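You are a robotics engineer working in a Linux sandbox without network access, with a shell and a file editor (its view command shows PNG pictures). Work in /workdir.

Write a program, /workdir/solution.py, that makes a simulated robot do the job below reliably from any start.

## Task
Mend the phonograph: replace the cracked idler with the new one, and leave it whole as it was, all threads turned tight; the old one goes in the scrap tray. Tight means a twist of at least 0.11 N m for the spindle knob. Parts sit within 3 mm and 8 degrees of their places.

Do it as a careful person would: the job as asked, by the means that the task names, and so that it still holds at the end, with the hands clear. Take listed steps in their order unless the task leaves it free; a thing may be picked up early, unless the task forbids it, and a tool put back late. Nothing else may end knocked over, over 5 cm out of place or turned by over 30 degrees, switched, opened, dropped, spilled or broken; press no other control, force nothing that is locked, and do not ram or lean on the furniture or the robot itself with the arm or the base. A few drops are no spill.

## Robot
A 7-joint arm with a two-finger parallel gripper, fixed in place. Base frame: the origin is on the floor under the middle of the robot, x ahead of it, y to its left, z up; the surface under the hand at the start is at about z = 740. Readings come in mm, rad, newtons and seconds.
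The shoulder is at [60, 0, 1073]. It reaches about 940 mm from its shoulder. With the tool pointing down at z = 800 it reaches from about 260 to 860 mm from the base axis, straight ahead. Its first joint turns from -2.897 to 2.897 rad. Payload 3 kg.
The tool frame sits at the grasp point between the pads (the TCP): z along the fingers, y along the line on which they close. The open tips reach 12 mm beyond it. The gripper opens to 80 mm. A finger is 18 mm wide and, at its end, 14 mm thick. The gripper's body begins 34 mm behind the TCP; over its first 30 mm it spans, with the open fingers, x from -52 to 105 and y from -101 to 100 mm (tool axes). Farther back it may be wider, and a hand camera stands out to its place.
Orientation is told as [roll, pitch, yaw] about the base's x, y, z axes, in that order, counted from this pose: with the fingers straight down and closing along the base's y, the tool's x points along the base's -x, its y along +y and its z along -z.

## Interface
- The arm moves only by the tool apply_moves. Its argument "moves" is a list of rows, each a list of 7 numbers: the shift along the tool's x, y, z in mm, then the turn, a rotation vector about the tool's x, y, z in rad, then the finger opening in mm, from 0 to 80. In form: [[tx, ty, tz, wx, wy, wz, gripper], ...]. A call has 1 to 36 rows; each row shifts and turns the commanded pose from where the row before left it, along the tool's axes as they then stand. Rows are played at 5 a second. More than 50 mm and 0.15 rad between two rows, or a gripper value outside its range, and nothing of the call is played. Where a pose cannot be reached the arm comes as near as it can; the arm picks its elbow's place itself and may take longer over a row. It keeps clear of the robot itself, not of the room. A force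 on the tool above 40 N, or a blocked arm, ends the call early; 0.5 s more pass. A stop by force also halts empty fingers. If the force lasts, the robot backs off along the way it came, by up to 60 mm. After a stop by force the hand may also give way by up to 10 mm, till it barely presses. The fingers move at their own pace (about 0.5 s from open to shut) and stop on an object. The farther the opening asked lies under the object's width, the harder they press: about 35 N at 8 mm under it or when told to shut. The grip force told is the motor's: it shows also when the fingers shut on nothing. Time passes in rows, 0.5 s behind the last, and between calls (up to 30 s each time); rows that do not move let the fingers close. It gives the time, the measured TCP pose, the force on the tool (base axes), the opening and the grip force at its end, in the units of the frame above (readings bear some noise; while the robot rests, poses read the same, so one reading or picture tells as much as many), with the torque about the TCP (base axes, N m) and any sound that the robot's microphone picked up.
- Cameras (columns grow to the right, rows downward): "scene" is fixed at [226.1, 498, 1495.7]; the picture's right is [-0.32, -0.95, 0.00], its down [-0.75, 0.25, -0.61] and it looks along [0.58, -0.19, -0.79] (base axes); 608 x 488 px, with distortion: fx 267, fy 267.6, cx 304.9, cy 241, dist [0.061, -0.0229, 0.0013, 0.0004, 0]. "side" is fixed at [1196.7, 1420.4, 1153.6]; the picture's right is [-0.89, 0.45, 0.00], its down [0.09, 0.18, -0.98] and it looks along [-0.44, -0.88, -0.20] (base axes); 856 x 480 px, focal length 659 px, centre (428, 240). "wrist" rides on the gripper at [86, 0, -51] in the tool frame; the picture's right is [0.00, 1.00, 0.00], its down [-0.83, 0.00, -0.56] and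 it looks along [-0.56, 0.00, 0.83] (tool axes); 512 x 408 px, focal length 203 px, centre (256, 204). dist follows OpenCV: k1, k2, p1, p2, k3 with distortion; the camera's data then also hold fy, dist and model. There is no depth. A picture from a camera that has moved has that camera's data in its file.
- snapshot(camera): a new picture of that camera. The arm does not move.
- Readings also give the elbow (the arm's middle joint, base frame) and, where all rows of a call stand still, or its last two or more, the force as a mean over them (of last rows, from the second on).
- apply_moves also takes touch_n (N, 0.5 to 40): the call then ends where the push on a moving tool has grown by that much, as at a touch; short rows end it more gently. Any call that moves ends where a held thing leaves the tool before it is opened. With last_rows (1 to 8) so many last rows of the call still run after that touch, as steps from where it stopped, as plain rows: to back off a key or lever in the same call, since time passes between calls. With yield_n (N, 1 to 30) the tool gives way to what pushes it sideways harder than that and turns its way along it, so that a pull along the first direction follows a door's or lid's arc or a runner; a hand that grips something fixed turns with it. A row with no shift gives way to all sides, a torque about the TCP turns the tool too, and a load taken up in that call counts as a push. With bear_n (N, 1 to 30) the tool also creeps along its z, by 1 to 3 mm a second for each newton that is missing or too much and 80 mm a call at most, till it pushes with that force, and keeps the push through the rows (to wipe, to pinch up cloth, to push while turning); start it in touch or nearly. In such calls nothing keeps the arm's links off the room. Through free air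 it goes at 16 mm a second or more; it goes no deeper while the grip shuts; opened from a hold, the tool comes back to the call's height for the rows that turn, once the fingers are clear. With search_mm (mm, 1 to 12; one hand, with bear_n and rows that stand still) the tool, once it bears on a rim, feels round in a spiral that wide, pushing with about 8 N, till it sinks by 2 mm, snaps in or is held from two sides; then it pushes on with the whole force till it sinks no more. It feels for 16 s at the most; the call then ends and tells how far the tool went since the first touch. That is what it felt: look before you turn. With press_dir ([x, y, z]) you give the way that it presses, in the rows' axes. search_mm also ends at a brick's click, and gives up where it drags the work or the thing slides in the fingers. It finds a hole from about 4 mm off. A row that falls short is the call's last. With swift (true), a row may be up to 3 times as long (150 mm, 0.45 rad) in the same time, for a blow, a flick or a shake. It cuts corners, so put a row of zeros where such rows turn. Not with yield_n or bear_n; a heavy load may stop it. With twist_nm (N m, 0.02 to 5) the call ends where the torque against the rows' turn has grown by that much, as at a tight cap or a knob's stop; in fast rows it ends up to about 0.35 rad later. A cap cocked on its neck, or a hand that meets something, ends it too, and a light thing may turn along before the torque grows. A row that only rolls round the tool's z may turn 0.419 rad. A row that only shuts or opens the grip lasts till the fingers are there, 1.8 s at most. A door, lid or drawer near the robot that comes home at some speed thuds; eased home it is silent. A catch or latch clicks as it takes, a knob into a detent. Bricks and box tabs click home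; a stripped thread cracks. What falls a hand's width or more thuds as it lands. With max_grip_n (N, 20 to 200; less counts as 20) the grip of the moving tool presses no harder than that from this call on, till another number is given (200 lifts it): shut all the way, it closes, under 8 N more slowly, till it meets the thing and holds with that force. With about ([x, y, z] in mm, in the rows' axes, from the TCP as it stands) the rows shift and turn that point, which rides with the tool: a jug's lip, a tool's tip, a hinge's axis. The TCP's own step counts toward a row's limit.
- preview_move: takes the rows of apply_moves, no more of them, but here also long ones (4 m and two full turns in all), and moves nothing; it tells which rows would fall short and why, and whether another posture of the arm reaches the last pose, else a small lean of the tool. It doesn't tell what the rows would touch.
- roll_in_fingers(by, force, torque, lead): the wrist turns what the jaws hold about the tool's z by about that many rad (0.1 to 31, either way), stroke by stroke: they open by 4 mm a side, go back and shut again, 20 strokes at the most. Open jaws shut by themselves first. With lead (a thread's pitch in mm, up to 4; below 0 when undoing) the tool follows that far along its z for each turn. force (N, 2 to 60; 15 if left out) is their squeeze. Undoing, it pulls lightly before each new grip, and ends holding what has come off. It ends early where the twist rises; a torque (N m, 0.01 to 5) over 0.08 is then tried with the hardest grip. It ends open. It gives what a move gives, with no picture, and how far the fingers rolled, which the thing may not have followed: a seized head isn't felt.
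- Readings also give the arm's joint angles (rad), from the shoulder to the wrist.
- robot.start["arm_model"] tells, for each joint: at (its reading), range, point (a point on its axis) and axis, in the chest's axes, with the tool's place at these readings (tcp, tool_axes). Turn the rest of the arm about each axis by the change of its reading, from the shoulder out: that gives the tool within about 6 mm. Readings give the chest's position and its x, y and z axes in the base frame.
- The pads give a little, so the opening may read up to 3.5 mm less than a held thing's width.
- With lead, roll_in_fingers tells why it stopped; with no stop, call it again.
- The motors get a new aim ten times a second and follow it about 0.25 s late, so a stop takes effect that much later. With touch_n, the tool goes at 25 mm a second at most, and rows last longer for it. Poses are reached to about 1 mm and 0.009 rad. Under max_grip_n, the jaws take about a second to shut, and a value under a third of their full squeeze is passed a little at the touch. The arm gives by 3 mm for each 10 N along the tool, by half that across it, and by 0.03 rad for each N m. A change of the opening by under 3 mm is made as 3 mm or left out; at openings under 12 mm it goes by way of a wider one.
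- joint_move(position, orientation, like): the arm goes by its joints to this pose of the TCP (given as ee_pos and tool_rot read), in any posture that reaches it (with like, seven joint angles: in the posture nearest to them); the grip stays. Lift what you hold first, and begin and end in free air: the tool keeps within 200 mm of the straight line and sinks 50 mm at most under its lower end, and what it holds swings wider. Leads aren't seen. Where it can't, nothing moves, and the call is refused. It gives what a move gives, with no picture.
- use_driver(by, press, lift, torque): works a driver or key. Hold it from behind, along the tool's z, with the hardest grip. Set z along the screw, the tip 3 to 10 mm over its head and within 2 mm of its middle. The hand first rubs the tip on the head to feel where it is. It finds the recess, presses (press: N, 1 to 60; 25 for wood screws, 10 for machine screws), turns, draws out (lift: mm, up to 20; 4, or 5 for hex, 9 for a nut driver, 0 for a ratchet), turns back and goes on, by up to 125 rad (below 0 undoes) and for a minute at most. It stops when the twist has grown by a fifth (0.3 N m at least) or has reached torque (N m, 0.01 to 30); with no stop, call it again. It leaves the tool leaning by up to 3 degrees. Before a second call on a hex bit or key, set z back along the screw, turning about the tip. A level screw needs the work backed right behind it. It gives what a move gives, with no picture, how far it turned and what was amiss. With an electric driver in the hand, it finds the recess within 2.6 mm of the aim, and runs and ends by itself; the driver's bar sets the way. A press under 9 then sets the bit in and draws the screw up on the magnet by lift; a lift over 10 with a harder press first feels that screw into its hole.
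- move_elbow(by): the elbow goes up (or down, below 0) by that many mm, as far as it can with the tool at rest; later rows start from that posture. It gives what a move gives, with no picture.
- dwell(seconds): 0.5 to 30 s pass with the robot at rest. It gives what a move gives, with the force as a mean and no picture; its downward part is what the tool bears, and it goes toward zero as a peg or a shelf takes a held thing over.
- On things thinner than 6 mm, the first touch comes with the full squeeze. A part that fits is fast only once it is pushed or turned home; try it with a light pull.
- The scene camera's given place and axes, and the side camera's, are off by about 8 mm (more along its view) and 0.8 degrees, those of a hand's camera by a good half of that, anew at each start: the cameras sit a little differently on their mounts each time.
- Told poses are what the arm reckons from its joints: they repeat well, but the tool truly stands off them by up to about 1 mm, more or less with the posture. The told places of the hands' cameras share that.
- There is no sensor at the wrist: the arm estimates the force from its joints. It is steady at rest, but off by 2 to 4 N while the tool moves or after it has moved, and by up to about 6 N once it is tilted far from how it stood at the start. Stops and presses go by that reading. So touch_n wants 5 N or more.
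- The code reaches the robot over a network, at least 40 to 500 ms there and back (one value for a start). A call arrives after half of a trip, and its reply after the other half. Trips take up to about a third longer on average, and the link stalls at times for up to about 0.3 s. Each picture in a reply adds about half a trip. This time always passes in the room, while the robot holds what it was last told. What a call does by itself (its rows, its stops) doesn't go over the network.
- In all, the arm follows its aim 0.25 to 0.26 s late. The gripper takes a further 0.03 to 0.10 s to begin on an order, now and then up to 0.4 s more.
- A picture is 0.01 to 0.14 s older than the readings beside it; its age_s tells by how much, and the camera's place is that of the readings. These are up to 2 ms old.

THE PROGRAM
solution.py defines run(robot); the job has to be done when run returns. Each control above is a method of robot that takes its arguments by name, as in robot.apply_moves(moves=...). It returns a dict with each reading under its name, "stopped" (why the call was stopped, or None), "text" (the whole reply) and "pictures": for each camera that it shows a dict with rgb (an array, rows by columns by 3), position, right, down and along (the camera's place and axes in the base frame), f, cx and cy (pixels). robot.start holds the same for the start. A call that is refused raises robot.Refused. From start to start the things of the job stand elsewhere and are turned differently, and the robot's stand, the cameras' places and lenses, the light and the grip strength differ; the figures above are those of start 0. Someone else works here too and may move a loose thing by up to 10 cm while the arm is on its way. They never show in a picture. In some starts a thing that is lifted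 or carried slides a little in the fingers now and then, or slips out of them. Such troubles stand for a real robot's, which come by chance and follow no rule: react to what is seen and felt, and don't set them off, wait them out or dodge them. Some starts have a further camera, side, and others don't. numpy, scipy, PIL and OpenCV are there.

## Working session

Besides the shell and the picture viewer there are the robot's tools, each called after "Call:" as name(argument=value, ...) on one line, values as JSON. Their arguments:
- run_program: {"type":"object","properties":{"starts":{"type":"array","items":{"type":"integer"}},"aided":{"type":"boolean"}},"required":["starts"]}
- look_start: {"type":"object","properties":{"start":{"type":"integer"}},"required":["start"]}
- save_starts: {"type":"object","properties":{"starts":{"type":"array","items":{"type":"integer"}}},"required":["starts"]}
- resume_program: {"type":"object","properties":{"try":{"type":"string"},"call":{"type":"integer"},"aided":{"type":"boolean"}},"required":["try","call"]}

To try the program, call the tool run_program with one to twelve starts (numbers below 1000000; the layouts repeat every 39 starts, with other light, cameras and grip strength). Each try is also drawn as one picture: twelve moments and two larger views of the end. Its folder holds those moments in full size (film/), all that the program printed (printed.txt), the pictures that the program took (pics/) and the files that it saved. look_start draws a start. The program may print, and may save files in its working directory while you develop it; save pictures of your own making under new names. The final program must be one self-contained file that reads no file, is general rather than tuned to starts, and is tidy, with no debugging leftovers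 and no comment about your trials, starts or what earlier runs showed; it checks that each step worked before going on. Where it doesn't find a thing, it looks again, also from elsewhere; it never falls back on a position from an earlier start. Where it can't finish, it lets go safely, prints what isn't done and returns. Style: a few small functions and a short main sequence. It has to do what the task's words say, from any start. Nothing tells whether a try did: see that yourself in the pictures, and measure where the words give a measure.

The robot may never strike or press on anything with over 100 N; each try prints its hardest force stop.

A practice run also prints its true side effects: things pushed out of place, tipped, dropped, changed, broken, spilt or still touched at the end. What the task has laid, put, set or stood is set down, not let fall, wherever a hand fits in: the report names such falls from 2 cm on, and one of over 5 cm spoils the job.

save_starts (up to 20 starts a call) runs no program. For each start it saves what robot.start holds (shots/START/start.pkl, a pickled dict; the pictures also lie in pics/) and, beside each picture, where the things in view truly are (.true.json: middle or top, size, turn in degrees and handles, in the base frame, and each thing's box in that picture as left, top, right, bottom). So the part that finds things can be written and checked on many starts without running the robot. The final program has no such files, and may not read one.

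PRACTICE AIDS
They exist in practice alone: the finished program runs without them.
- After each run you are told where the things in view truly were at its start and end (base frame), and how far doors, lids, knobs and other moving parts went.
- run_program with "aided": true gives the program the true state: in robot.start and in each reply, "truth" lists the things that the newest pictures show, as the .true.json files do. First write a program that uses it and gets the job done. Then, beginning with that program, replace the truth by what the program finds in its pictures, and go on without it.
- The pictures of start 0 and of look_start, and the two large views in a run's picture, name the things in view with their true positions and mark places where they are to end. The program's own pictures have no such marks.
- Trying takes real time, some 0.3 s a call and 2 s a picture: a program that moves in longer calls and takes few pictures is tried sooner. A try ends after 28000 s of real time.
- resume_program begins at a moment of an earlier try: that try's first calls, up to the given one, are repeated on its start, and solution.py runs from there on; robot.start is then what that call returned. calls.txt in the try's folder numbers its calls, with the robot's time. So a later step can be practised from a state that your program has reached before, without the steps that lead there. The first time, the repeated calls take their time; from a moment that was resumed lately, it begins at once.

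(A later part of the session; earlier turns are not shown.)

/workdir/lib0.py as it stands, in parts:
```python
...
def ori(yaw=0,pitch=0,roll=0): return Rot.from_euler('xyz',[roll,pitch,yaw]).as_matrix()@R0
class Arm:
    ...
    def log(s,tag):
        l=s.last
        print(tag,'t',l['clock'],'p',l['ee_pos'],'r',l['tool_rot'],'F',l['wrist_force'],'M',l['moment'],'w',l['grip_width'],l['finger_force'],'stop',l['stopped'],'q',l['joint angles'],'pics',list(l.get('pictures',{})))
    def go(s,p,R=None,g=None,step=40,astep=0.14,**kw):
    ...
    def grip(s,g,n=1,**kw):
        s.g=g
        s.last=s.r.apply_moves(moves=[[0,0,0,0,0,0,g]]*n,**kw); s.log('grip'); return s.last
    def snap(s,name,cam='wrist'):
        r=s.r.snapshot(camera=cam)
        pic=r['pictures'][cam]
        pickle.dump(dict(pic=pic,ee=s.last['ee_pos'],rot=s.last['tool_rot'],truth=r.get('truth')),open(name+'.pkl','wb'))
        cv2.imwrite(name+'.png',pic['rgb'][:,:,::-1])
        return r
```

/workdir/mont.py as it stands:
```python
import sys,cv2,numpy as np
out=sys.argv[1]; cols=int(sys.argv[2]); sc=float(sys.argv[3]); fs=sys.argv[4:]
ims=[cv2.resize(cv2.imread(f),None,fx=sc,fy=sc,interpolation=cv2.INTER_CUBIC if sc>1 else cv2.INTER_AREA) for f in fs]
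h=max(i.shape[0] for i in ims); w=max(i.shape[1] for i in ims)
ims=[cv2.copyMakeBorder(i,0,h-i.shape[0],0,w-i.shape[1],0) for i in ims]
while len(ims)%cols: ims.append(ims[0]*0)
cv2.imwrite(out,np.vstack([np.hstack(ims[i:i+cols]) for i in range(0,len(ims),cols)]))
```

View /workdir/pics/a.png

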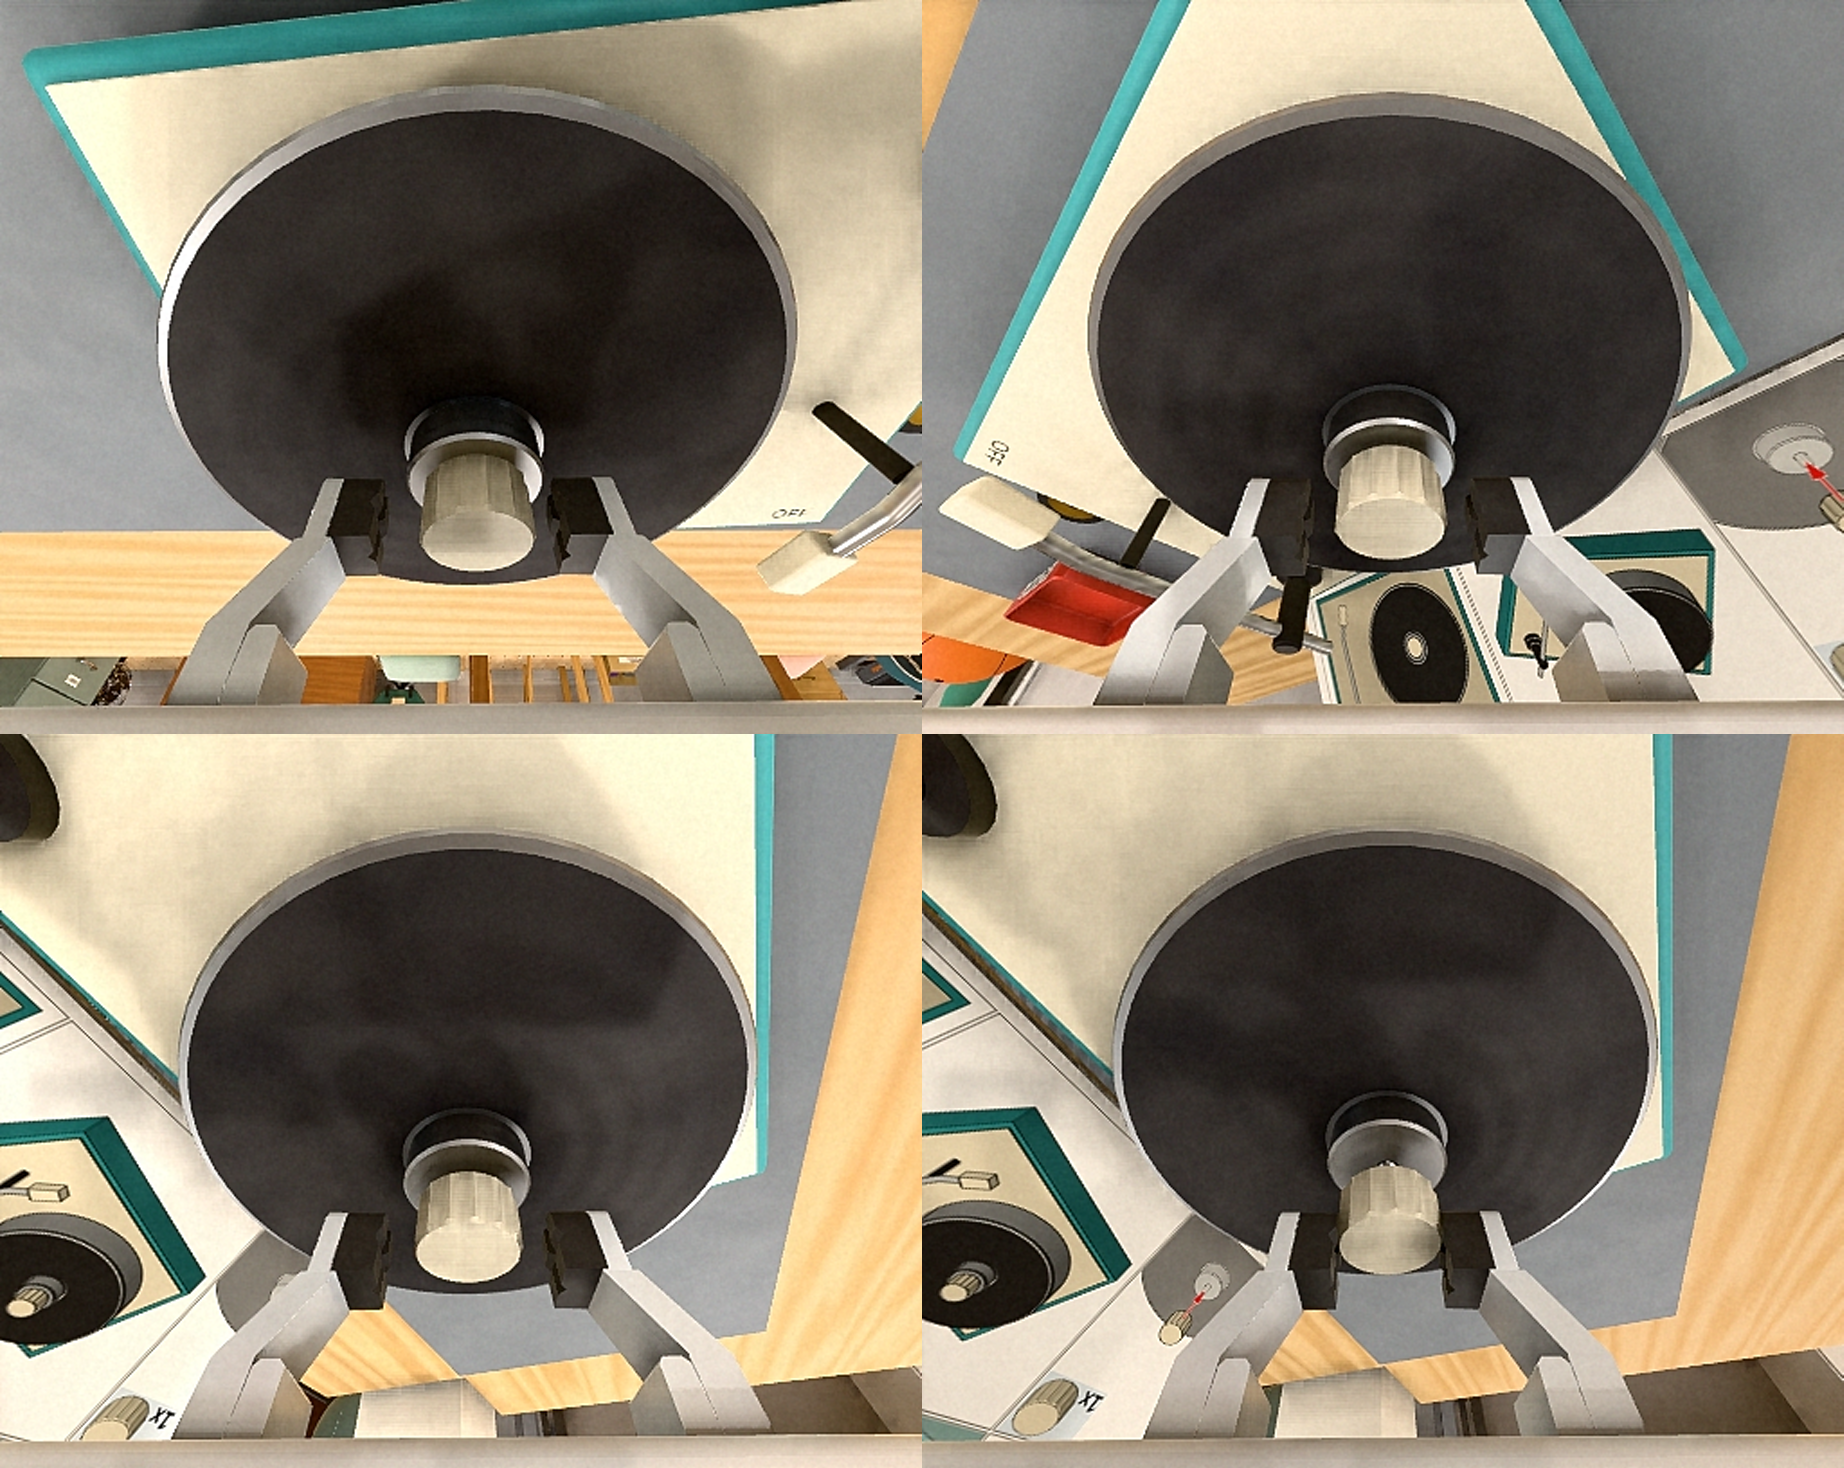

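View /workdir/runs/004_start0/film.png

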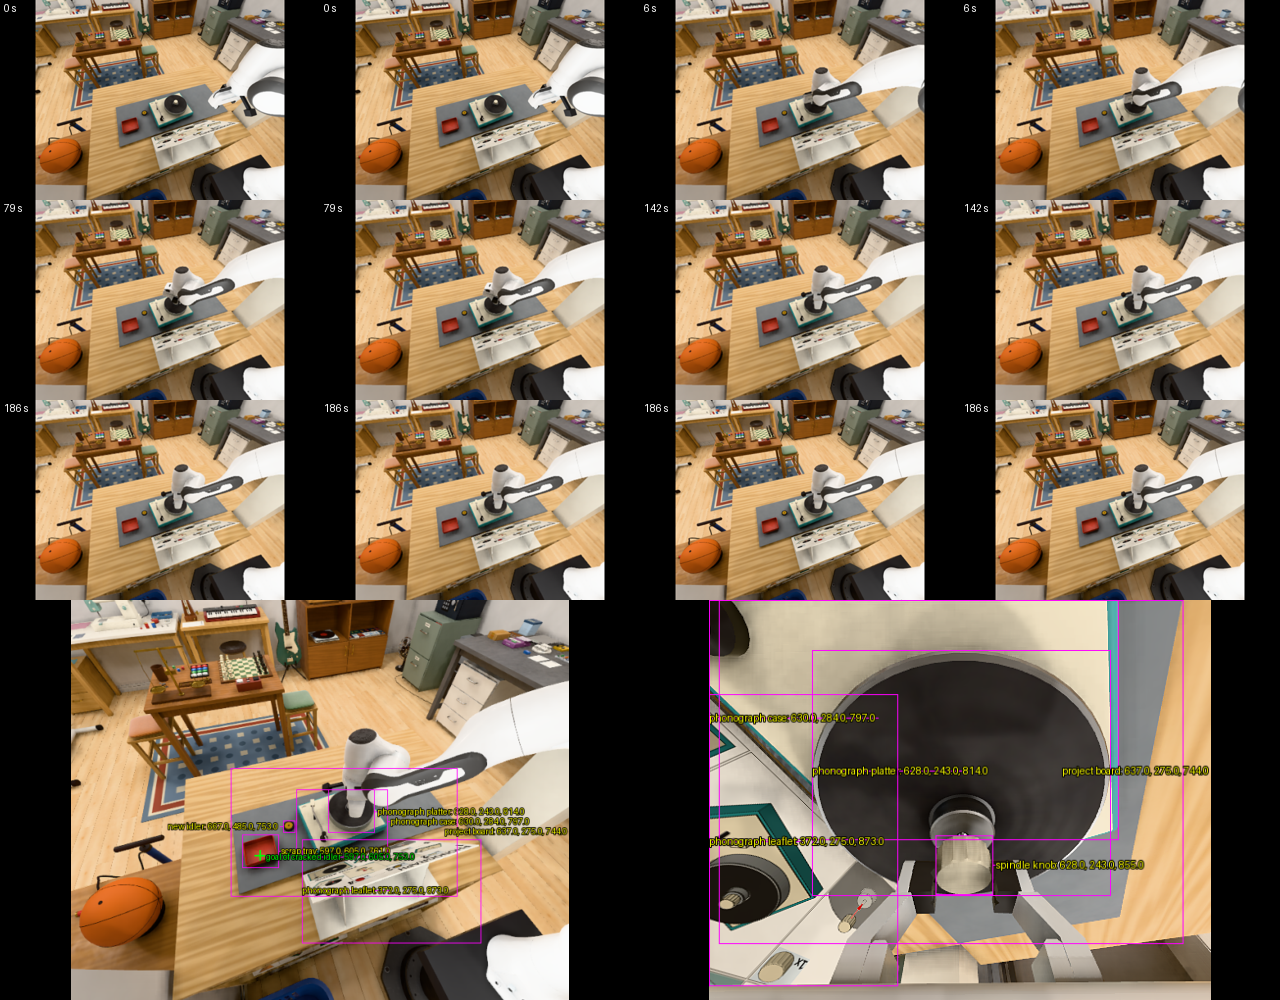

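```bash
cd /workdir; cat lib0.py > solution.py; cat >> solution.py <<'E'
def run(robot):
    a=Arm(robot)
    a.last=robot.dwell(seconds=0.5)
    a.g=18
    a.log('s')
    p=a.p
    a.go(p+[0,0,40],step=10)
    a.go([628,243,900],ori(0))
    a.snap('a0')
    a.go([560,60,900],ori(0))
    a.go([540,90,800],ori(0))
    a.go([540,90,760],ori(0),step=4,touch_n=5)
    print(a.last['text'])
    a.snap('a1')
    a.grip(50,2)
    a.go([540,90,900],ori(0))
    a.go([628,243,900],ori(0),g=60)
    a.snap('a2')
    a.go([628,243,860],ori(0))
    a.snap('a3')
    a.go([628,243,815],ori(0),step=4,touch_n=5)
    a.go(a.p+[0,0,2],ori(0))
    a.snap('a4')
    a.grip(0,3)
    p=a.p
    a.go(p+[0,0,20],step=4)
    a.go(p+[0,0,80],step=6)
    a.snap('a5'); a.snap('a5s','side')
    a.go([670,10,p[2]+80],ori(0))
    a.go([670,10,810],ori(0))
    a.go([670,10,770],ori(0),step=4,touch_n=6)
    a.grip(70,2)
    a.snap('a6')
    a.go([670,10,900],ori(0))
    a.go([628,260,920],ori(0))
    a.snap('a7')
    a.go([640,280,870],ori(0))
    a.snap('a8')
    a.go([640,280,870],ori(1.57))
    a.snap('a9'); a.snap('a9s','side')
    print(a.last['truth'])
E
```

```text
(no output)
```

Call:
resume_program(try="004_start0", call=10, aided=true)

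```text
start 0: the program ran to its end; ended at 222 s after 36 calls; force stops 0; side effects: none; picture: runs/005_start0/film.png
truly, at the start (base frame, mm): phonograph case middle [630.0, 284.0, 797.0], turned 94.0 degrees; new idler middle [667.0, 485.0, 753.0], turned 90.0 degrees; phonograph platter middle [628.0, 243.0, 814.0], turned 94.0 degrees; spindle knob middle [628.0, 243.0, 844.0], turned 94.0 degrees; scrap tray top [597.0, 605.0, 753.0], turned 90.0 degrees; phonograph leaflet middle [372.0, 275.0, 873.0], turned 90.0 degrees; project board middle [637.0, 275.0, 744.0], turned 90.0 degrees
truly, at the end (base frame, mm): phonograph case middle [630.0, 284.0, 797.0], turned 94.0 degrees; new idler middle [667.0, 485.0, 753.0], turned 90.0 degrees; phonograph platter middle [628.0, 243.0, 814.0], turned 94.0 degrees; spindle knob middle [572.0, 357.0, 803.0], turned -156.0 degrees; scrap tray top [597.0, 605.0, 753.0], turned 90.0 degrees; project board middle [637.0, 275.0, 744.0], turned 90.0 degrees; phonograph leaflet middle [372.0, 275.0, 873.0], turned 90.0 degrees; scrap tray middle [597.0, 605.0, 761.0], turned 90.0 degrees
4, -1.407] F [-1.0, 0.2, -1.8] M [-0.19, -0.18, 0.11] w 0.0 26.7 stop None q [-0.574, 1.511, 1.721, 1.799, -1.522, 1.717, -3.648] pics []
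go [670  10 770] t 215.4 p [606.4, 305.0, 952.7] r [0.031, -0.035, -1.405] F [-1.3, 0.9, 0.3] M [-0.26, -0.16, 0.01] w 0.0 26.4 stop stopped in row 2: the arm was blocked; the commanded pose is now the measured one q [-0.572, 1.562, 1.751, 1.808, -1.564, 1.759, -3.646] pics []
grip t 216.9 p [606.3, 305.0, 953.1] r [0.03, -0.033, -1.403] F [-0.7, 1.4, -1.3] M [-0.21, 0.0, 0.12] w 69.7 0.0 stop None q [-0.572, 1.56, 1.751, 1.808, -1.562, 1.759, -3.646] pics []
go [670  10 900] t 218.2 p [606.3, 305.0, 953.1] r [0.03, -0.033, -1.403] F [-0.7, 1.6, -1.4] M [-0.25, 0.0, 0.13] w 69.7 0.2 stop None q [-0.572, 1.56, 1.751, 1.808, -1.562, 1.759, -3.646] pics []
go [628 260 920] t 219.2 p [606.3, 305.0, 953.1] r [0.03, -0.033, -1.403] F [-0.8, 1.6, -1.5] M [-0.26, -0.01, 0.12] w 69.7 0.1 stop None q [-0.572, 1.56, 1.751, 1.808, -1.562, 1.759, -3.646] pics []
go [640 280 870] t 220.4 p [606.3, 305.0, 953.1] r [0.03, -0.033, -1.403] F [-0.7, 1.5, -1.4] M [-0.22, -0.02, 0.11] w 69.7 0.1 stop None q [-0.572, 1.56, 1.751, 1.808, -1.562, 1.759, -3.646] pics []
go [640 280 870] t 221.7 p [606.3, 305.0, 953.1] r [0.03, -0.033, -1.403] F [-0.9, 1.6, -1.3] M [-0.25, 0.01, 0.11] w 69.7 0.0 stop None q [-0.572, 1.56, 1.751, 1.808, -1.562, 1.759, -3.646] pics []
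[{'name': 'phonograph case', 'centre': [630.0, 284.0, 797.0], 'size': [290.0, 220.0, 97.0], 'yaw': 94.0, 'tilt': 0, 'foot_top_z': [749.0, 846.0]}, {'name': 'new idler', 'centre': [667.0, 485.0, 753.0], 'size': [44.0, 44.0, 9.0], 'yaw': 90.0, 'tilt': 0, 'foot_top_z': [749.0, 758.0]}, {'name': 'phonograph platter', 'centre': [628.0, 243.0, 814.0], 'size': [175.0, 175.0, 43.0], 'yaw': 94.0, 'tilt': 0, 'foot_top_z': [793.0, 836.0]}, {'name': 'spindle knob', 'centre': [572.0, 357.0, 803.0], 'size': [28.0, 28.0, 16.0], 'yaw': -156.0, 'tilt': 87, 'foot_top_z': [788.0, 817.0]}, {'name': 'scrap tray', 'top': [597.0, 605.0, 753.0], 'size': [104.0, 84.0], 'yaw': 90.0}, {'name': 'project board', 'centre': [637.0, 275.0, 744.0], 'size': [840.0, 320.0, 9.0], 'yaw': 90.0, 'tilt': 0, 'foot_top_z': [740.0, 749.0]}, {'name': 'phonograph leaflet', 'centre': [372.0, 275.0, 873.0], 'size': [420.0, 193.0, 265.0], 'yaw': 90.0, 'tilt': 0, 'foot_top_z': [740.0, 1005.0]}, {'name': 'scrap tray', 'centre': [597.0, 605.0, 761.0], 'size': [110.0, 90.0, 24.0], 'yaw': 90.0, 'tilt': 0, 'foot_top_z': [749.0, 773.0]}]
```

```bash
cd /workdir; R=$(ls -d runs/* | tail -1); cut -c1-150 $R/printed.txt; python3 mont.py pics/a.png 2 1.8 $R/a2.png $R/a5.png $R/a8.png $R/a9.png
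```

```text
s t 187.0 p [627.2, 244.4, 869.6] r [0.011, -0.014, -1.923] F [-1.2, -0.2, -2.4] M [-0.08, 0.0, -0.04] w 26.7 34.3 stop None q [-0.367, 0.684, 0.841, 
go [627.2 244.4 909.6] t 188.6 p [627.3, 244.3, 910.3] r [0.011, -0.014, -1.923] F [-1.6, -0.6, -1.8] M [-0.06, -0.06, 0.18] w 26.7 34.7 stop None q [
go [628 243 900] t 190.7 p [624.9, 258.6, 907.9] r [0.01, -0.017, -1.658] F [0.4, 2.3, 0.0] M [-0.31, 0.06, 0.14] w 26.7 34.7 stop stopped in row 3: t
go [560  60 900] t 193.0 p [621.2, 271.0, 906.9] r [0.014, -0.019, -1.618] F [0.1, 1.3, -1.2] M [-0.24, 0.0, 0.04] w 26.7 34.3 stop stopped in row 2: 
go [540  90 800] t 194.0 p [617.1, 269.5, 905.4] r [0.023, -0.031, -1.569] F [-0.5, 1.7, -1.5] M [-0.2, -0.01, 0.07] w 26.7 33.9 stop stopped in row 2
go [540  90 760] t 195.1 p [616.7, 270.0, 906.1] r [0.024, -0.033, -1.564] F [-1.1, 1.1, -0.1] M [-0.19, -0.05, -0.02] w 26.7 34.1 stop stopped in row
clock: 195.1
ee_pos: [616.7, 270.0, 906.1]
tool_rot: [0.024, -0.033, -1.564]
wrist_force: [-1.1, 1.1, -0.1]
moment: [-0.19, -0.05, -0.02]
grip_width: 26.7
finger_force: 34.1
joint angles: [-0.597, 0.962, 1.264, 1.878, -1.07, 1.164, -3.639]
elbow: [330.0, -89.0, 1233.2]
joints allow a turn about the tool's z of: [6.283, 0.0]
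the forearm leant on something, up to 29 N
chest position: [-0.4, 0.5, 1073.1]
chest axes: [[1.0, 0.0, 0.0002], [0.0, 1.0, -0.0006], [-0.0002, 0.0006, 1.0]]
hardest press of base, trunk or arm so far: 31 N
stops so far: 4
stopped in row 2: the arm was blocked (forearm on something outside); the commanded pose is now the measured one
grip t 196.7 p [616.9, 269.9, 906.2] r [0.024, -0.033, -1.562] F [-1.1, 0.9, 0.1] M [-0.15, -0.05, -0.02] w 49.7 0.0 stop None q [-0.597, 0.962, 1.262
go [540  90 900] t 198.5 p [615.5, 283.1, 906.1] r [0.028, -0.035, -1.56] F [-0.2, -0.2, -0.2] M [-0.09, 0.0, -0.02] w 49.7 0.0 stop stopped in row 1:
go [628 243 900] t 199.6 p [613.9, 284.8, 906.3] r [0.028, -0.04, -1.499] F [-1.6, -0.1, -1.8] M [-0.16, -0.06, -0.01] w 59.7 0.1 stop stopped in row 
go [628 243 860] t 202.5 p [607.1, 310.1, 909.7] r [0.032, -0.035, -1.432] F [-0.6, 2.5, -1.3] M [-0.4, -0.05, 0.07] w 59.7 0.0 stop stopped in row 2:
go [628 243 815] t 204.0 p [606.4, 308.8, 907.8] r [0.031, -0.033, -1.396] F [-0.5, 1.6, -1.8] M [-0.26, -0.02, -0.1] w 59.7 0.0 stop None q [-0.581, 
go [606.4 308.8 909.8] t 204.9 p [606.4, 308.8, 907.8] r [0.031, -0.033, -1.396] F [-0.5, 1.7, -1.7] M [-0.24, -0.01, -0.11] w 59.7 0.1 stop None q [-
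grip t 206.9 p [606.4, 308.8, 907.8] r [0.031, -0.033, -1.398] F [-1.0, 1.6, -1.4] M [-0.13, -0.11, -0.13] w 0.0 26.4 stop None q [-0.581, 1.573, 1.66
go [606.4 308.8 927.8] t 208.7 p [606.4, 308.7, 927.5] r [0.031, -0.033, -1.398] F [-0.9, 1.2, -0.5] M [-0.23, -0.05, 0.01] w 0.0 26.1 stop None q [-0
go [606.4 308.8 987.8] t 210.6 p [607.6, 306.5, 954.4] r [0.031, -0.034, -1.407] F [-1.1, 0.1, -1.6] M [-0.19, -0.18, 0.15] w 0.0 26.3 stop None q [-0
go [670.   10.  987.8] t 212.2 p [607.6, 306.5, 954.3] r [0.031, -0.034, -1.407] F [-1.2, 0.0, -1.8] M [-0.18, -0.15, 0.12] w 0.0 26.2 stop None q [-0
go [670  10 810] t 213.2 p [607.6, 306.5, 954.3] r [0.031, -0.034, -1.407] F [-1.0, 0.2, -1.8] M [-0.19, -0.18, 0.11] w 0.0 26.7 stop None q [-0.574, 
go [670  10 770] t 215.4 p [606.4, 305.0, 952.7] r [0.031, -0.035, -1.405] F [-1.3, 0.9, 0.3] M [-0.26, -0.16, 0.01] w 0.0 26.4 stop stopped in row 2:
grip t 216.9 p [606.3, 305.0, 953.1] r [0.03, -0.033, -1.403] F [-0.7, 1.4, -1.3] M [-0.21, 0.0, 0.12] w 69.7 0.0 stop None q [-0.572, 1.56, 1.751, 1.
go [670  10 900] t 218.2 p [606.3, 305.0, 953.1] r [0.03, -0.033, -1.403] F [-0.7, 1.6, -1.4] M [-0.25, 0.0, 0.13] w 69.7 0.2 stop None q [-0.572, 1.5
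go [628 260 920] t 219.2 p [606.3, 305.0, 953.1] r [0.03, -0.033, -1.403] F [-0.8, 1.6, -1.5] M [-0.26, -0.01, 0.12] w 69.7 0.1 stop None q [-0.572, 1
go [640 280 870] t 220.4 p [606.3, 305.0, 953.1] r [0.03, -0.033, -1.403] F [-0.7, 1.5, -1.4] M [-0.22, -0.02, 0.11] w 69.7 0.1 stop None q [-0.572, 1
go [640 280 870] t 221.7 p [606.3, 305.0, 953.1] r [0.03, -0.033, -1.403] F [-0.9, 1.6, -1.3] M [-0.25, 0.01, 0.11] w 69.7 0.0 stop None q [-0.572, 1.
[{'name': 'phonograph case', 'centre': [630.0, 284.0, 797.0], 'size': [290.0, 220.0, 97.0], 'yaw': 94.0, 'tilt': 0, 'foot_top_z': [749.0, 846.0]}, {'n
```

View /workdir/pics/a.png

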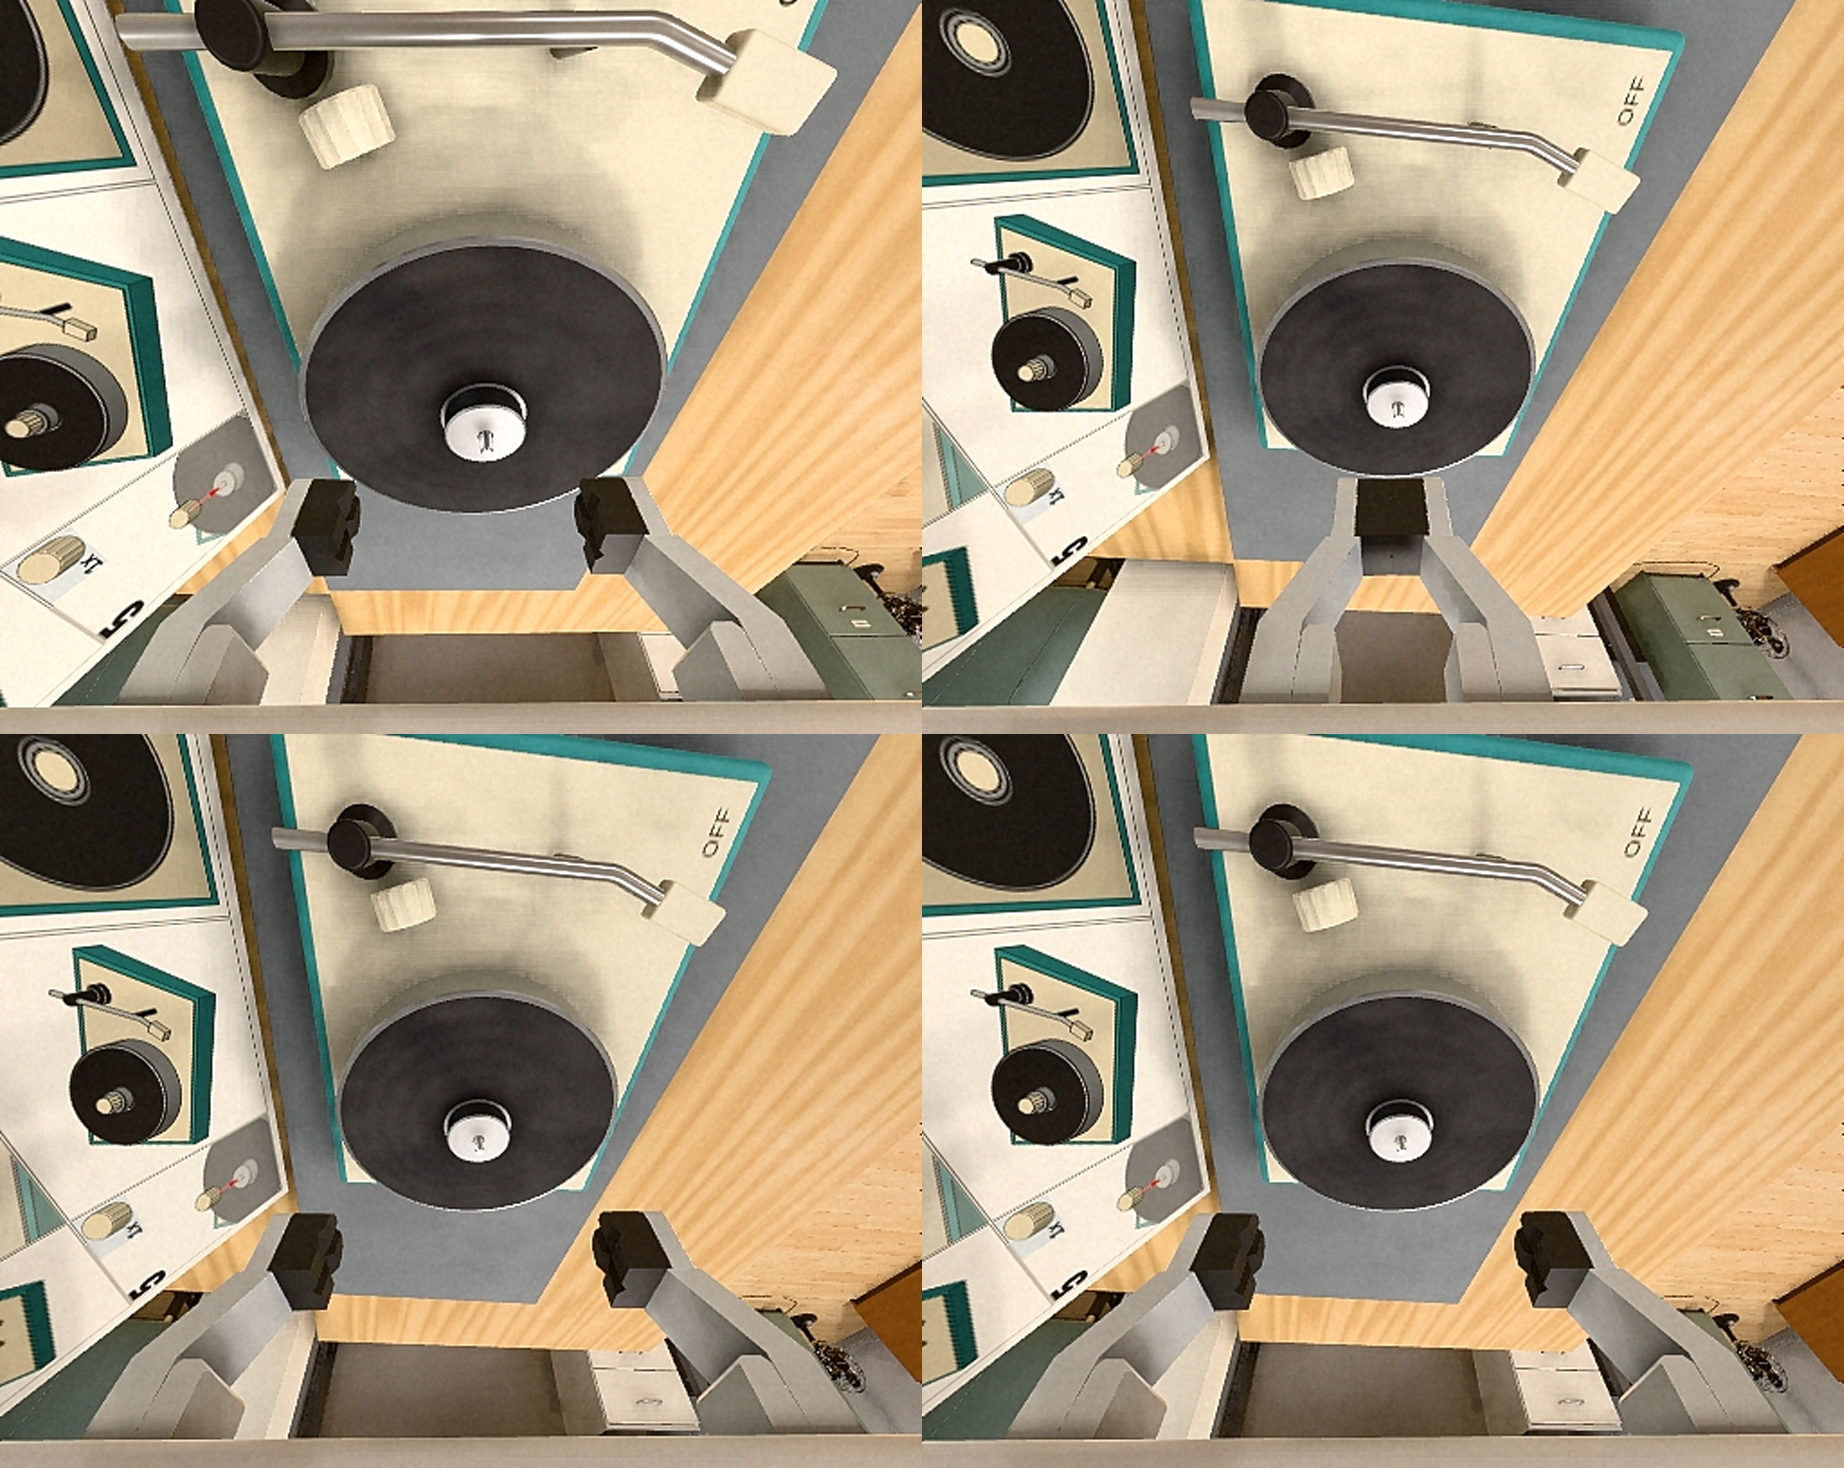

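```bash
cd /workdir; ls runs; ls -la --time-style=full-iso runs/005_start0 | head -40; cat > cam.py <<'E'
import numpy as np,cv2,pickle,json
def ray(pic,uv):
    uv=np.atleast_2d(np.array(uv,float))
    x=(uv[:,0]-pic['cx'])/pic['f']; y=(uv[:,1]-pic['cy'])/pic.get('fy',pic['f'])
    if 'dist' in pic:
        n=cv2.undistortPoints(np.stack([x,y],1)[:,None],np.eye(3),np.array(pic['dist'],float))[:,0]; x,y=n.T
    return x[:,None]*np.array(pic['right'])+y[:,None]*np.array(pic['down'])+np.array(pic['along'])
def onz(pic,uv,z):
    d=ray(pic,uv); p=np.array(pic['position']); return p+d*((z-p[2])/d[:,2])[:,None]
E
python3 - <<'E'
from cam import *
import glob
for s in range(39):
    st=pickle.load(open(f'shots/{s}/start.pkl','rb'))
    w=st['pictures']['wrist']; c=st['pictures']['scene']
    print(s,w['rgb'].shape,w['f'],w['cx'],w['cy'],w.get('dist'),np.round(w['position']-np.array(st['ee_pos']),1),w['along'],'| sc',c['rgb'].shape,c['f'],c['position'],st['joint angles'][6],st['arm_model']['range'][6])
E
python3 mont.py pics/a.png 3 1.2 shots/0/pics/000_wrist.png shots/3/pics/000_wrist.png shots/13/pics/000_wrist.png shots/20/pics/000_wrist.png shots/36/pics/000_wrist.png shots/24/pics/000_wrist.png runs/005_start0/film/09* runs/005_start0/film/11* shots/20/pics/000_scene.png
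```

```text
003_start0
004_start0
005_start0
total 14792
drwxr-xr-x 4 agent agent    4096 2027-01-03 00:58:20.405368770 +0000 .
drwxr-xr-x 5 agent agent    4096 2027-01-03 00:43:57.485407523 +0000 ..
-rw-r--r-- 1 agent agent  628324 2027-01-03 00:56:10.364331848 +0000 a0.pkl
-rw-r--r-- 1 agent agent  362663 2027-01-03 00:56:10.393374609 +0000 a0.png
-rw-r--r-- 1 agent agent  628324 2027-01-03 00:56:35.159518213 +0000 a1.pkl
-rw-r--r-- 1 agent agent  360895 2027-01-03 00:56:35.169373496 +0000 a1.png
-rw-r--r-- 1 agent agent  628324 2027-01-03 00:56:57.052645238 +0000 a2.pkl
-rw-r--r-- 1 agent agent  361374 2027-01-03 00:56:57.061372513 +0000 a2.png
-rw-r--r-- 1 agent agent  628324 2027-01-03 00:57:07.751450519 +0000 a3.pkl
-rw-r--r-- 1 agent agent  364108 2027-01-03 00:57:07.761372033 +0000 a3.png
-rw-r--r-- 1 agent agent  628324 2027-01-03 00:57:11.984243047 +0000 a4.pkl
-rw-r--r-- 1 agent agent  364486 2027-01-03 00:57:11.997371842 +0000 a4.png
-rw-r--r-- 1 agent agent  628324 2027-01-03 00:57:30.414584246 +0000 a5.pkl
-rw-r--r-- 1 agent agent  370733 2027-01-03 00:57:30.425371015 +0000 a5.png
-rw-r--r-- 1 agent agent 1234276 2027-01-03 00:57:32.212786421 +0000 a5s.pkl
-rw-r--r-- 1 agent agent  634690 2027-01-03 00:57:32.241370933 +0000 a5s.png
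-rw-r--r-- 1 agent agent  628324 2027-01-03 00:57:42.344575291 +0000 a6.pkl
-rw-r--r-- 1 agent agent  369037 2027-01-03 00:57:42.357370479 +0000 a6.png
-rw-r--r-- 1 agent agent  628324 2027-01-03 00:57:50.425757431 +0000 a7.pkl
-rw-r--r-- 1 agent agent  369209 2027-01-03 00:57:50.437370116 +0000 a7.png
-rw-r--r-- 1 agent agent  628324 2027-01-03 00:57:54.401273872 +0000 a8.pkl
-rw-r--r-- 1 agent agent  369514 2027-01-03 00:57:54.413369938 +0000 a8.png
-rw-r--r-- 1 agent agent  628324 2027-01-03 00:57:59.344317183 +0000 a9.pkl
-rw-r--r-- 1 agent agent  369484 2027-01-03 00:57:59.353369716 +0000 a9.png
-rw-r--r-- 1 agent agent 1234276 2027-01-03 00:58:01.227902444 +0000 a9s.pkl
-rw-r--r-- 1 agent agent  635015 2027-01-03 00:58:01.253369630 +0000 a9s.png
-rw-r--r-- 1 agent agent     998 1970-01-01 00:00:00.000000000 +0000 calls.txt
drwxr-xr-x 2 agent agent    4096 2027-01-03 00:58:20.389368771 +0000 film
-rw-r--r-- 1 agent agent 1371059 1970-01-01 00:00:00.000000000 +0000 film.png
drwxr-xr-x 2 agent agent    4096 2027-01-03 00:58:01.198353377 +0000 pics
-rw-r--r-- 1 agent agent    7038 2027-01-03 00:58:01.257369630 +0000 printed.txt
-rw-r--r-- 1 agent agent    2875 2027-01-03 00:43:57.492852245 +0000 solution.py
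0 (408, 512, 3) 202.6 256.0 204.0 None [-86.8   0.4  49.8] [ 5.627e-01 -6.000e-04 -8.266e-01] | sc (488, 608, 3) 267.0 [ 226.1  498.  1495.7] 0.311 [-3.64774, 2.07694]
1 (408, 512, 3) 202.6 256.0 204.0 None [-86.7   0.5  50.1] [ 5.622e-01  3.000e-04 -8.270e-01] | sc (488, 608, 3) 253.5 [  56.9  496.5 1336.9] 0.312 [-3.64774, 2.07694]
2 (408, 512, 3) 202.6 256.0 204.0 None [-86.8   0.6  50. ] [ 0.5629  0.0012 -0.8265] | sc (488, 608, 3) 276.9 [  57.1  494.  1339.2] -0.03 [-3.64774, 2.07694]
3 (408, 512, 3) 202.6 256.0 204.0 None [-86.8   0.4  50.1] [ 5.633e-01  8.000e-04 -8.263e-01] | sc (488, 608, 3) 271.6 [ 225.9  493.1 1338.7] -0.487 [-3.64774, 2.07694]
4 (408, 512, 3) 202.6 256.0 204.0 None [-86.9   0.5  50.2] [ 5.607e-01  3.000e-04 -8.280e-01] | sc (488, 608, 3) 254.0 [ 403.7  494.5 1335.8] -0.171 [-3.64774, 2.07694]
5 (408, 512, 3) 202.6 256.0 204.0 None [-86.6   0.5  49.9] [ 0.562  -0.0014 -0.8271] | sc (488, 608, 3) 298.1 [ 403.5  496.7 1494.6] 0.304 [-3.64774, 2.07694]
6 (408, 512, 3) 202.6 256.0 204.0 None [-86.8   0.4  49.7] [ 5.638e-01  3.000e-04 -8.260e-01] | sc (488, 608, 3) 246.4 [ 225.2  493.9 1337.1] -0.332 [-3.64774, 2.07694]
7 (408, 512, 3) 202.6 256.0 204.0 None [-86.7   0.8  49.9] [ 5.603e-01 -5.000e-04 -8.283e-01] | sc (488, 608, 3) 226.8 [ 401.9  494.3 1335.3] 0.728 [-3.64774, 2.07694]
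8 (408, 512, 3) 202.6 256.0 204.0 None [-86.8   0.7  49.9] [ 0.5621 -0.0014 -0.8271] | sc (488, 608, 3) 246.1 [ 227.1  495.4 1337.6] -0.393 [-3.64774, 2.07694]
9 (408, 512, 3) 202.6 256.0 204.0 None [-87.    0.5  49.8] [ 0.5641  0.0018 -0.8258] | sc (488, 608, 3) 241.0 [ 399.   644.9 1334.7] 1.063 [-3.64774, 2.07694]
10 (408, 512, 3) 202.6 256.0 204.0 None [-87.    0.6  50. ] [ 5.616e-01 -1.000e-04 -8.274e-01] | sc (488, 608, 3) 303.7 [ 402.   499.3 1493.7] 0.843 [-3.64774, 2.07694]
11 (408, 512, 3) 202.6 256.0 204.0 None [-86.8   0.7  50. ] [ 5.633e-01  1.000e-04 -8.263e-01] | sc (488, 608, 3) 307.2 [ 227.2  495.1 1338. ] 0.71 [-3.64774, 2.07694]
12 (408, 512, 3) 202.6 256.0 204.0 None [-86.4   0.6  49.8] [ 5.623e-01 -7.000e-04 -8.269e-01] | sc (488, 608, 3) 278.6 [ 226.7  647.6 1496.3] 0.347 [-3.64774, 2.07694]
13 (408, 512, 3) 202.6 256.0 204.0 None [-86.6   0.7  50. ] [ 5.616e-01  5.000e-04 -8.274e-01] | sc (488, 608, 3) 268.2 [ 225.   494.7 1336.4] -0.255 [-3.64774, 2.07694]
14 (408, 512, 3) 202.6 256.0 204.0 None [-86.6   0.6  50.3] [ 0.5605 -0.0012 -0.8282] | sc (488, 608, 3) 240.5 [ 403.7  643.3 1496.8] 0.227 [-3.64774, 2.07694]
15 (408, 512, 3) 202.6 256.0 204.0 None [-86.6   0.6  50.1] [ 0.5632  0.001  -0.8264] | sc (488, 608, 3) 239.5 [ 405.1  494.6 1336.5] -0.201 [-3.64774, 2.07694]
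16 (408, 512, 3) 202.6 256.0 204.0 None [-86.6   0.3  49.9] [ 5.629e-01  2.000e-04 -8.266e-01] | sc (488, 608, 3) 240.6 [ 397.6  644.6 1495.2] 0.824 [-3.64774, 2.07694]
17 (408, 512, 3) 202.6 256.0 204.0 None [-86.8   0.6  50.2] [ 5.628e-01 -3.000e-04 -8.266e-01] | sc (488, 608, 3) 248.0 [ 398.4  643.6 1335.8] 1.248 [-3.64774, 2.07694]
18 (408, 512, 3) 202.6 256.0 204.0 None [-86.7   0.6  50.3] [ 0.5631 -0.0009 -0.8263] | sc (488, 608, 3) 253.7 [ 223.5  648.7 1494.1] 1.005 [-3.64774, 2.07694]
19 (408, 512, 3) 202.6 256.0 204.0 None [-86.8   0.4  49.9] [ 0.562   0.0018 -0.8271] | sc (488, 608, 3) 304.8 [ 225.1  493.5 1337.4] -0.536 [-3.64774, 2.07694]
20 (408, 512, 3) 202.6 256.0 204.0 None [-86.5   0.4  49.9] [ 5.623e-01 -5.000e-04 -8.269e-01] | sc (488, 608, 3) 298.3 [ 404.1  493.4 1336.7] 0.703 [-3.64774, 2.07694]
21 (408, 512, 3) 202.6 256.0 204.0 None [-86.7   0.4  50.2] [ 5.617e-01 -1.000e-04 -8.274e-01] | sc (488, 608, 3) 236.9 [ 398.9  497.9 1493.7] 1.293 [-3.64774, 2.07694]
22 (408, 512, 3) 202.6 256.0 204.0 None [-87.    0.3  50. ] [ 0.5624  0.0024 -0.8269] | sc (488, 608, 3) 305.0 [ 401.6  644.7 1495. ] 0.579 [-3.64774, 2.07694]
23 (408, 512, 3) 202.6 256.0 204.0 None [-86.6   0.5  49.8] [ 0.5629  0.0015 -0.8266] | sc (488, 608, 3) 235.6 [ 398.1  647.8 1493.9] 0.812 [-3.64774, 2.07694]
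24 (408, 512, 3) 202.6 256.0 204.0 None [-86.5   0.5  49.8] [ 5.584e-01 -4.000e-04 -8.296e-01] | sc (488, 608, 3) 285.6 [  58.9  646.1 1339.9] 0.126 [-3.64774, 2.07694]
25 (408, 512, 3) 202.6 256.0 204.0 None [-87.    0.5  49.8] [ 0.5626  0.0018 -0.8268] | sc (488, 608, 3) 286.6 [ 400.4  645.7 1494.4] 0.817 [-3.64774, 2.07694]
26 (408, 512, 3) 202.6 256.0 204.0 None [-86.7   0.8  50.1] [ 0.5626 -0.0021 -0.8268] | sc (488, 608, 3) 241.0 [ 401.3  642.6 1336.6] 0.611 [-3.64774, 2.07694]
27 (408, 512, 3) 202.6 256.0 204.0 None [-86.8   0.7  49.7] [ 5.634e-01 -7.000e-04 -8.263e-01] | sc (488, 608, 3) 250.3 [ 400.   495.9 1334.2] 0.956 [-3.64774, 2.07694]
28 (408, 512, 3) 202.6 256.0 204.0 None [-86.6   0.4  50. ] [ 5.617e-01  8.000e-04 -8.273e-01] | sc (488, 608, 3) 236.4 [ 398.5  494.9 1334.9] 1.079 [-3.64774, 2.07694]
29 (408, 512, 3) 202.6 256.0 204.0 None [-86.7   0.5  49.8] [ 5.617e-01  2.000e-04 -8.274e-01] | sc (488, 608, 3) 269.1 [ 404.9  644.  1336.8] -0.035 [-3.64774, 2.07694]
30 (408, 512, 3) 202.6 256.0 204.0 None [-86.6  -0.2  50.4] [ 0.5599  0.002  -0.8285] | sc (488, 608, 3) 255.0 [ 404.   493.7 1336.5] -0.293 [-3.64774, 2.07694]
31 (408, 512, 3) 202.6 256.0 204.0 None [-86.9   0.6  50.2] [ 5.632e-01  2.000e-04 -8.263e-01] | sc (488, 608, 3) 236.3 [ 401.2  643.9 1335.5] 0.606 [-3.64774, 2.07694]
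32 (408, 512, 3) 202.6 256.0 204.0 None [-85.8   0.3  48.9] [ 5.619e-01  3.000e-04 -8.272e-01] | sc (488, 608, 3) 236.3 [ 221.9  493.3 1496.1] -0.152 [-3.64774, 2.07694]
33 (408, 512, 3) 202.6 256.0 204.0 None [-86.5   0.6  50. ] [ 0.5618  0.0014 -0.8273] | sc (488, 608, 3) 296.2 [  56.3  494.7 1497.4] 0.361 [-3.64774, 2.07694]
34 (408, 512, 3) 202.6 256.0 204.0 None [-86.7   0.5  50. ] [ 0.5621  0.001  -0.827 ] | sc (488, 608, 3) 230.8 [ 402.7  493.6 1336. ] -0.478 [-3.64774, 2.07694]
35 (408, 512, 3) 202.6 256.0 204.0 None [-86.9   0.6  50. ] [ 0.5623 -0.001  -0.827 ] | sc (488, 608, 3) 237.5 [ 403.1  646.1 1334.7] 0.986 [-3.64774, 2.07694]
36 (408, 512, 3) 202.6 256.0 204.0 None [-86.6   0.8  50.4] [ 5.608e-01  5.000e-04 -8.280e-01] | sc (488, 608, 3) 260.5 [ 403.7  494.6 1495.7] -0.318 [-3.64774, 2.07694]
37 (408, 512, 3) 202.6 256.0 204.0 None [-86.8   0.4  49.6] [ 0.5608  0.0014 -0.828 ] | sc (488, 608, 3) 247.6 [ 227.1  496.4 1337.1] -0.23 [-3.64774, 2.07694]
38 (408, 512, 3) 202.6 256.0 204.0 None [-86.8   0.9  50.1] [ 0.5626  0.0009 -0.8267] | sc (488, 608, 3) 304.9 [ 224.9  493.9 1336.9] 0.297 [-3.64774, 2.07694]
```

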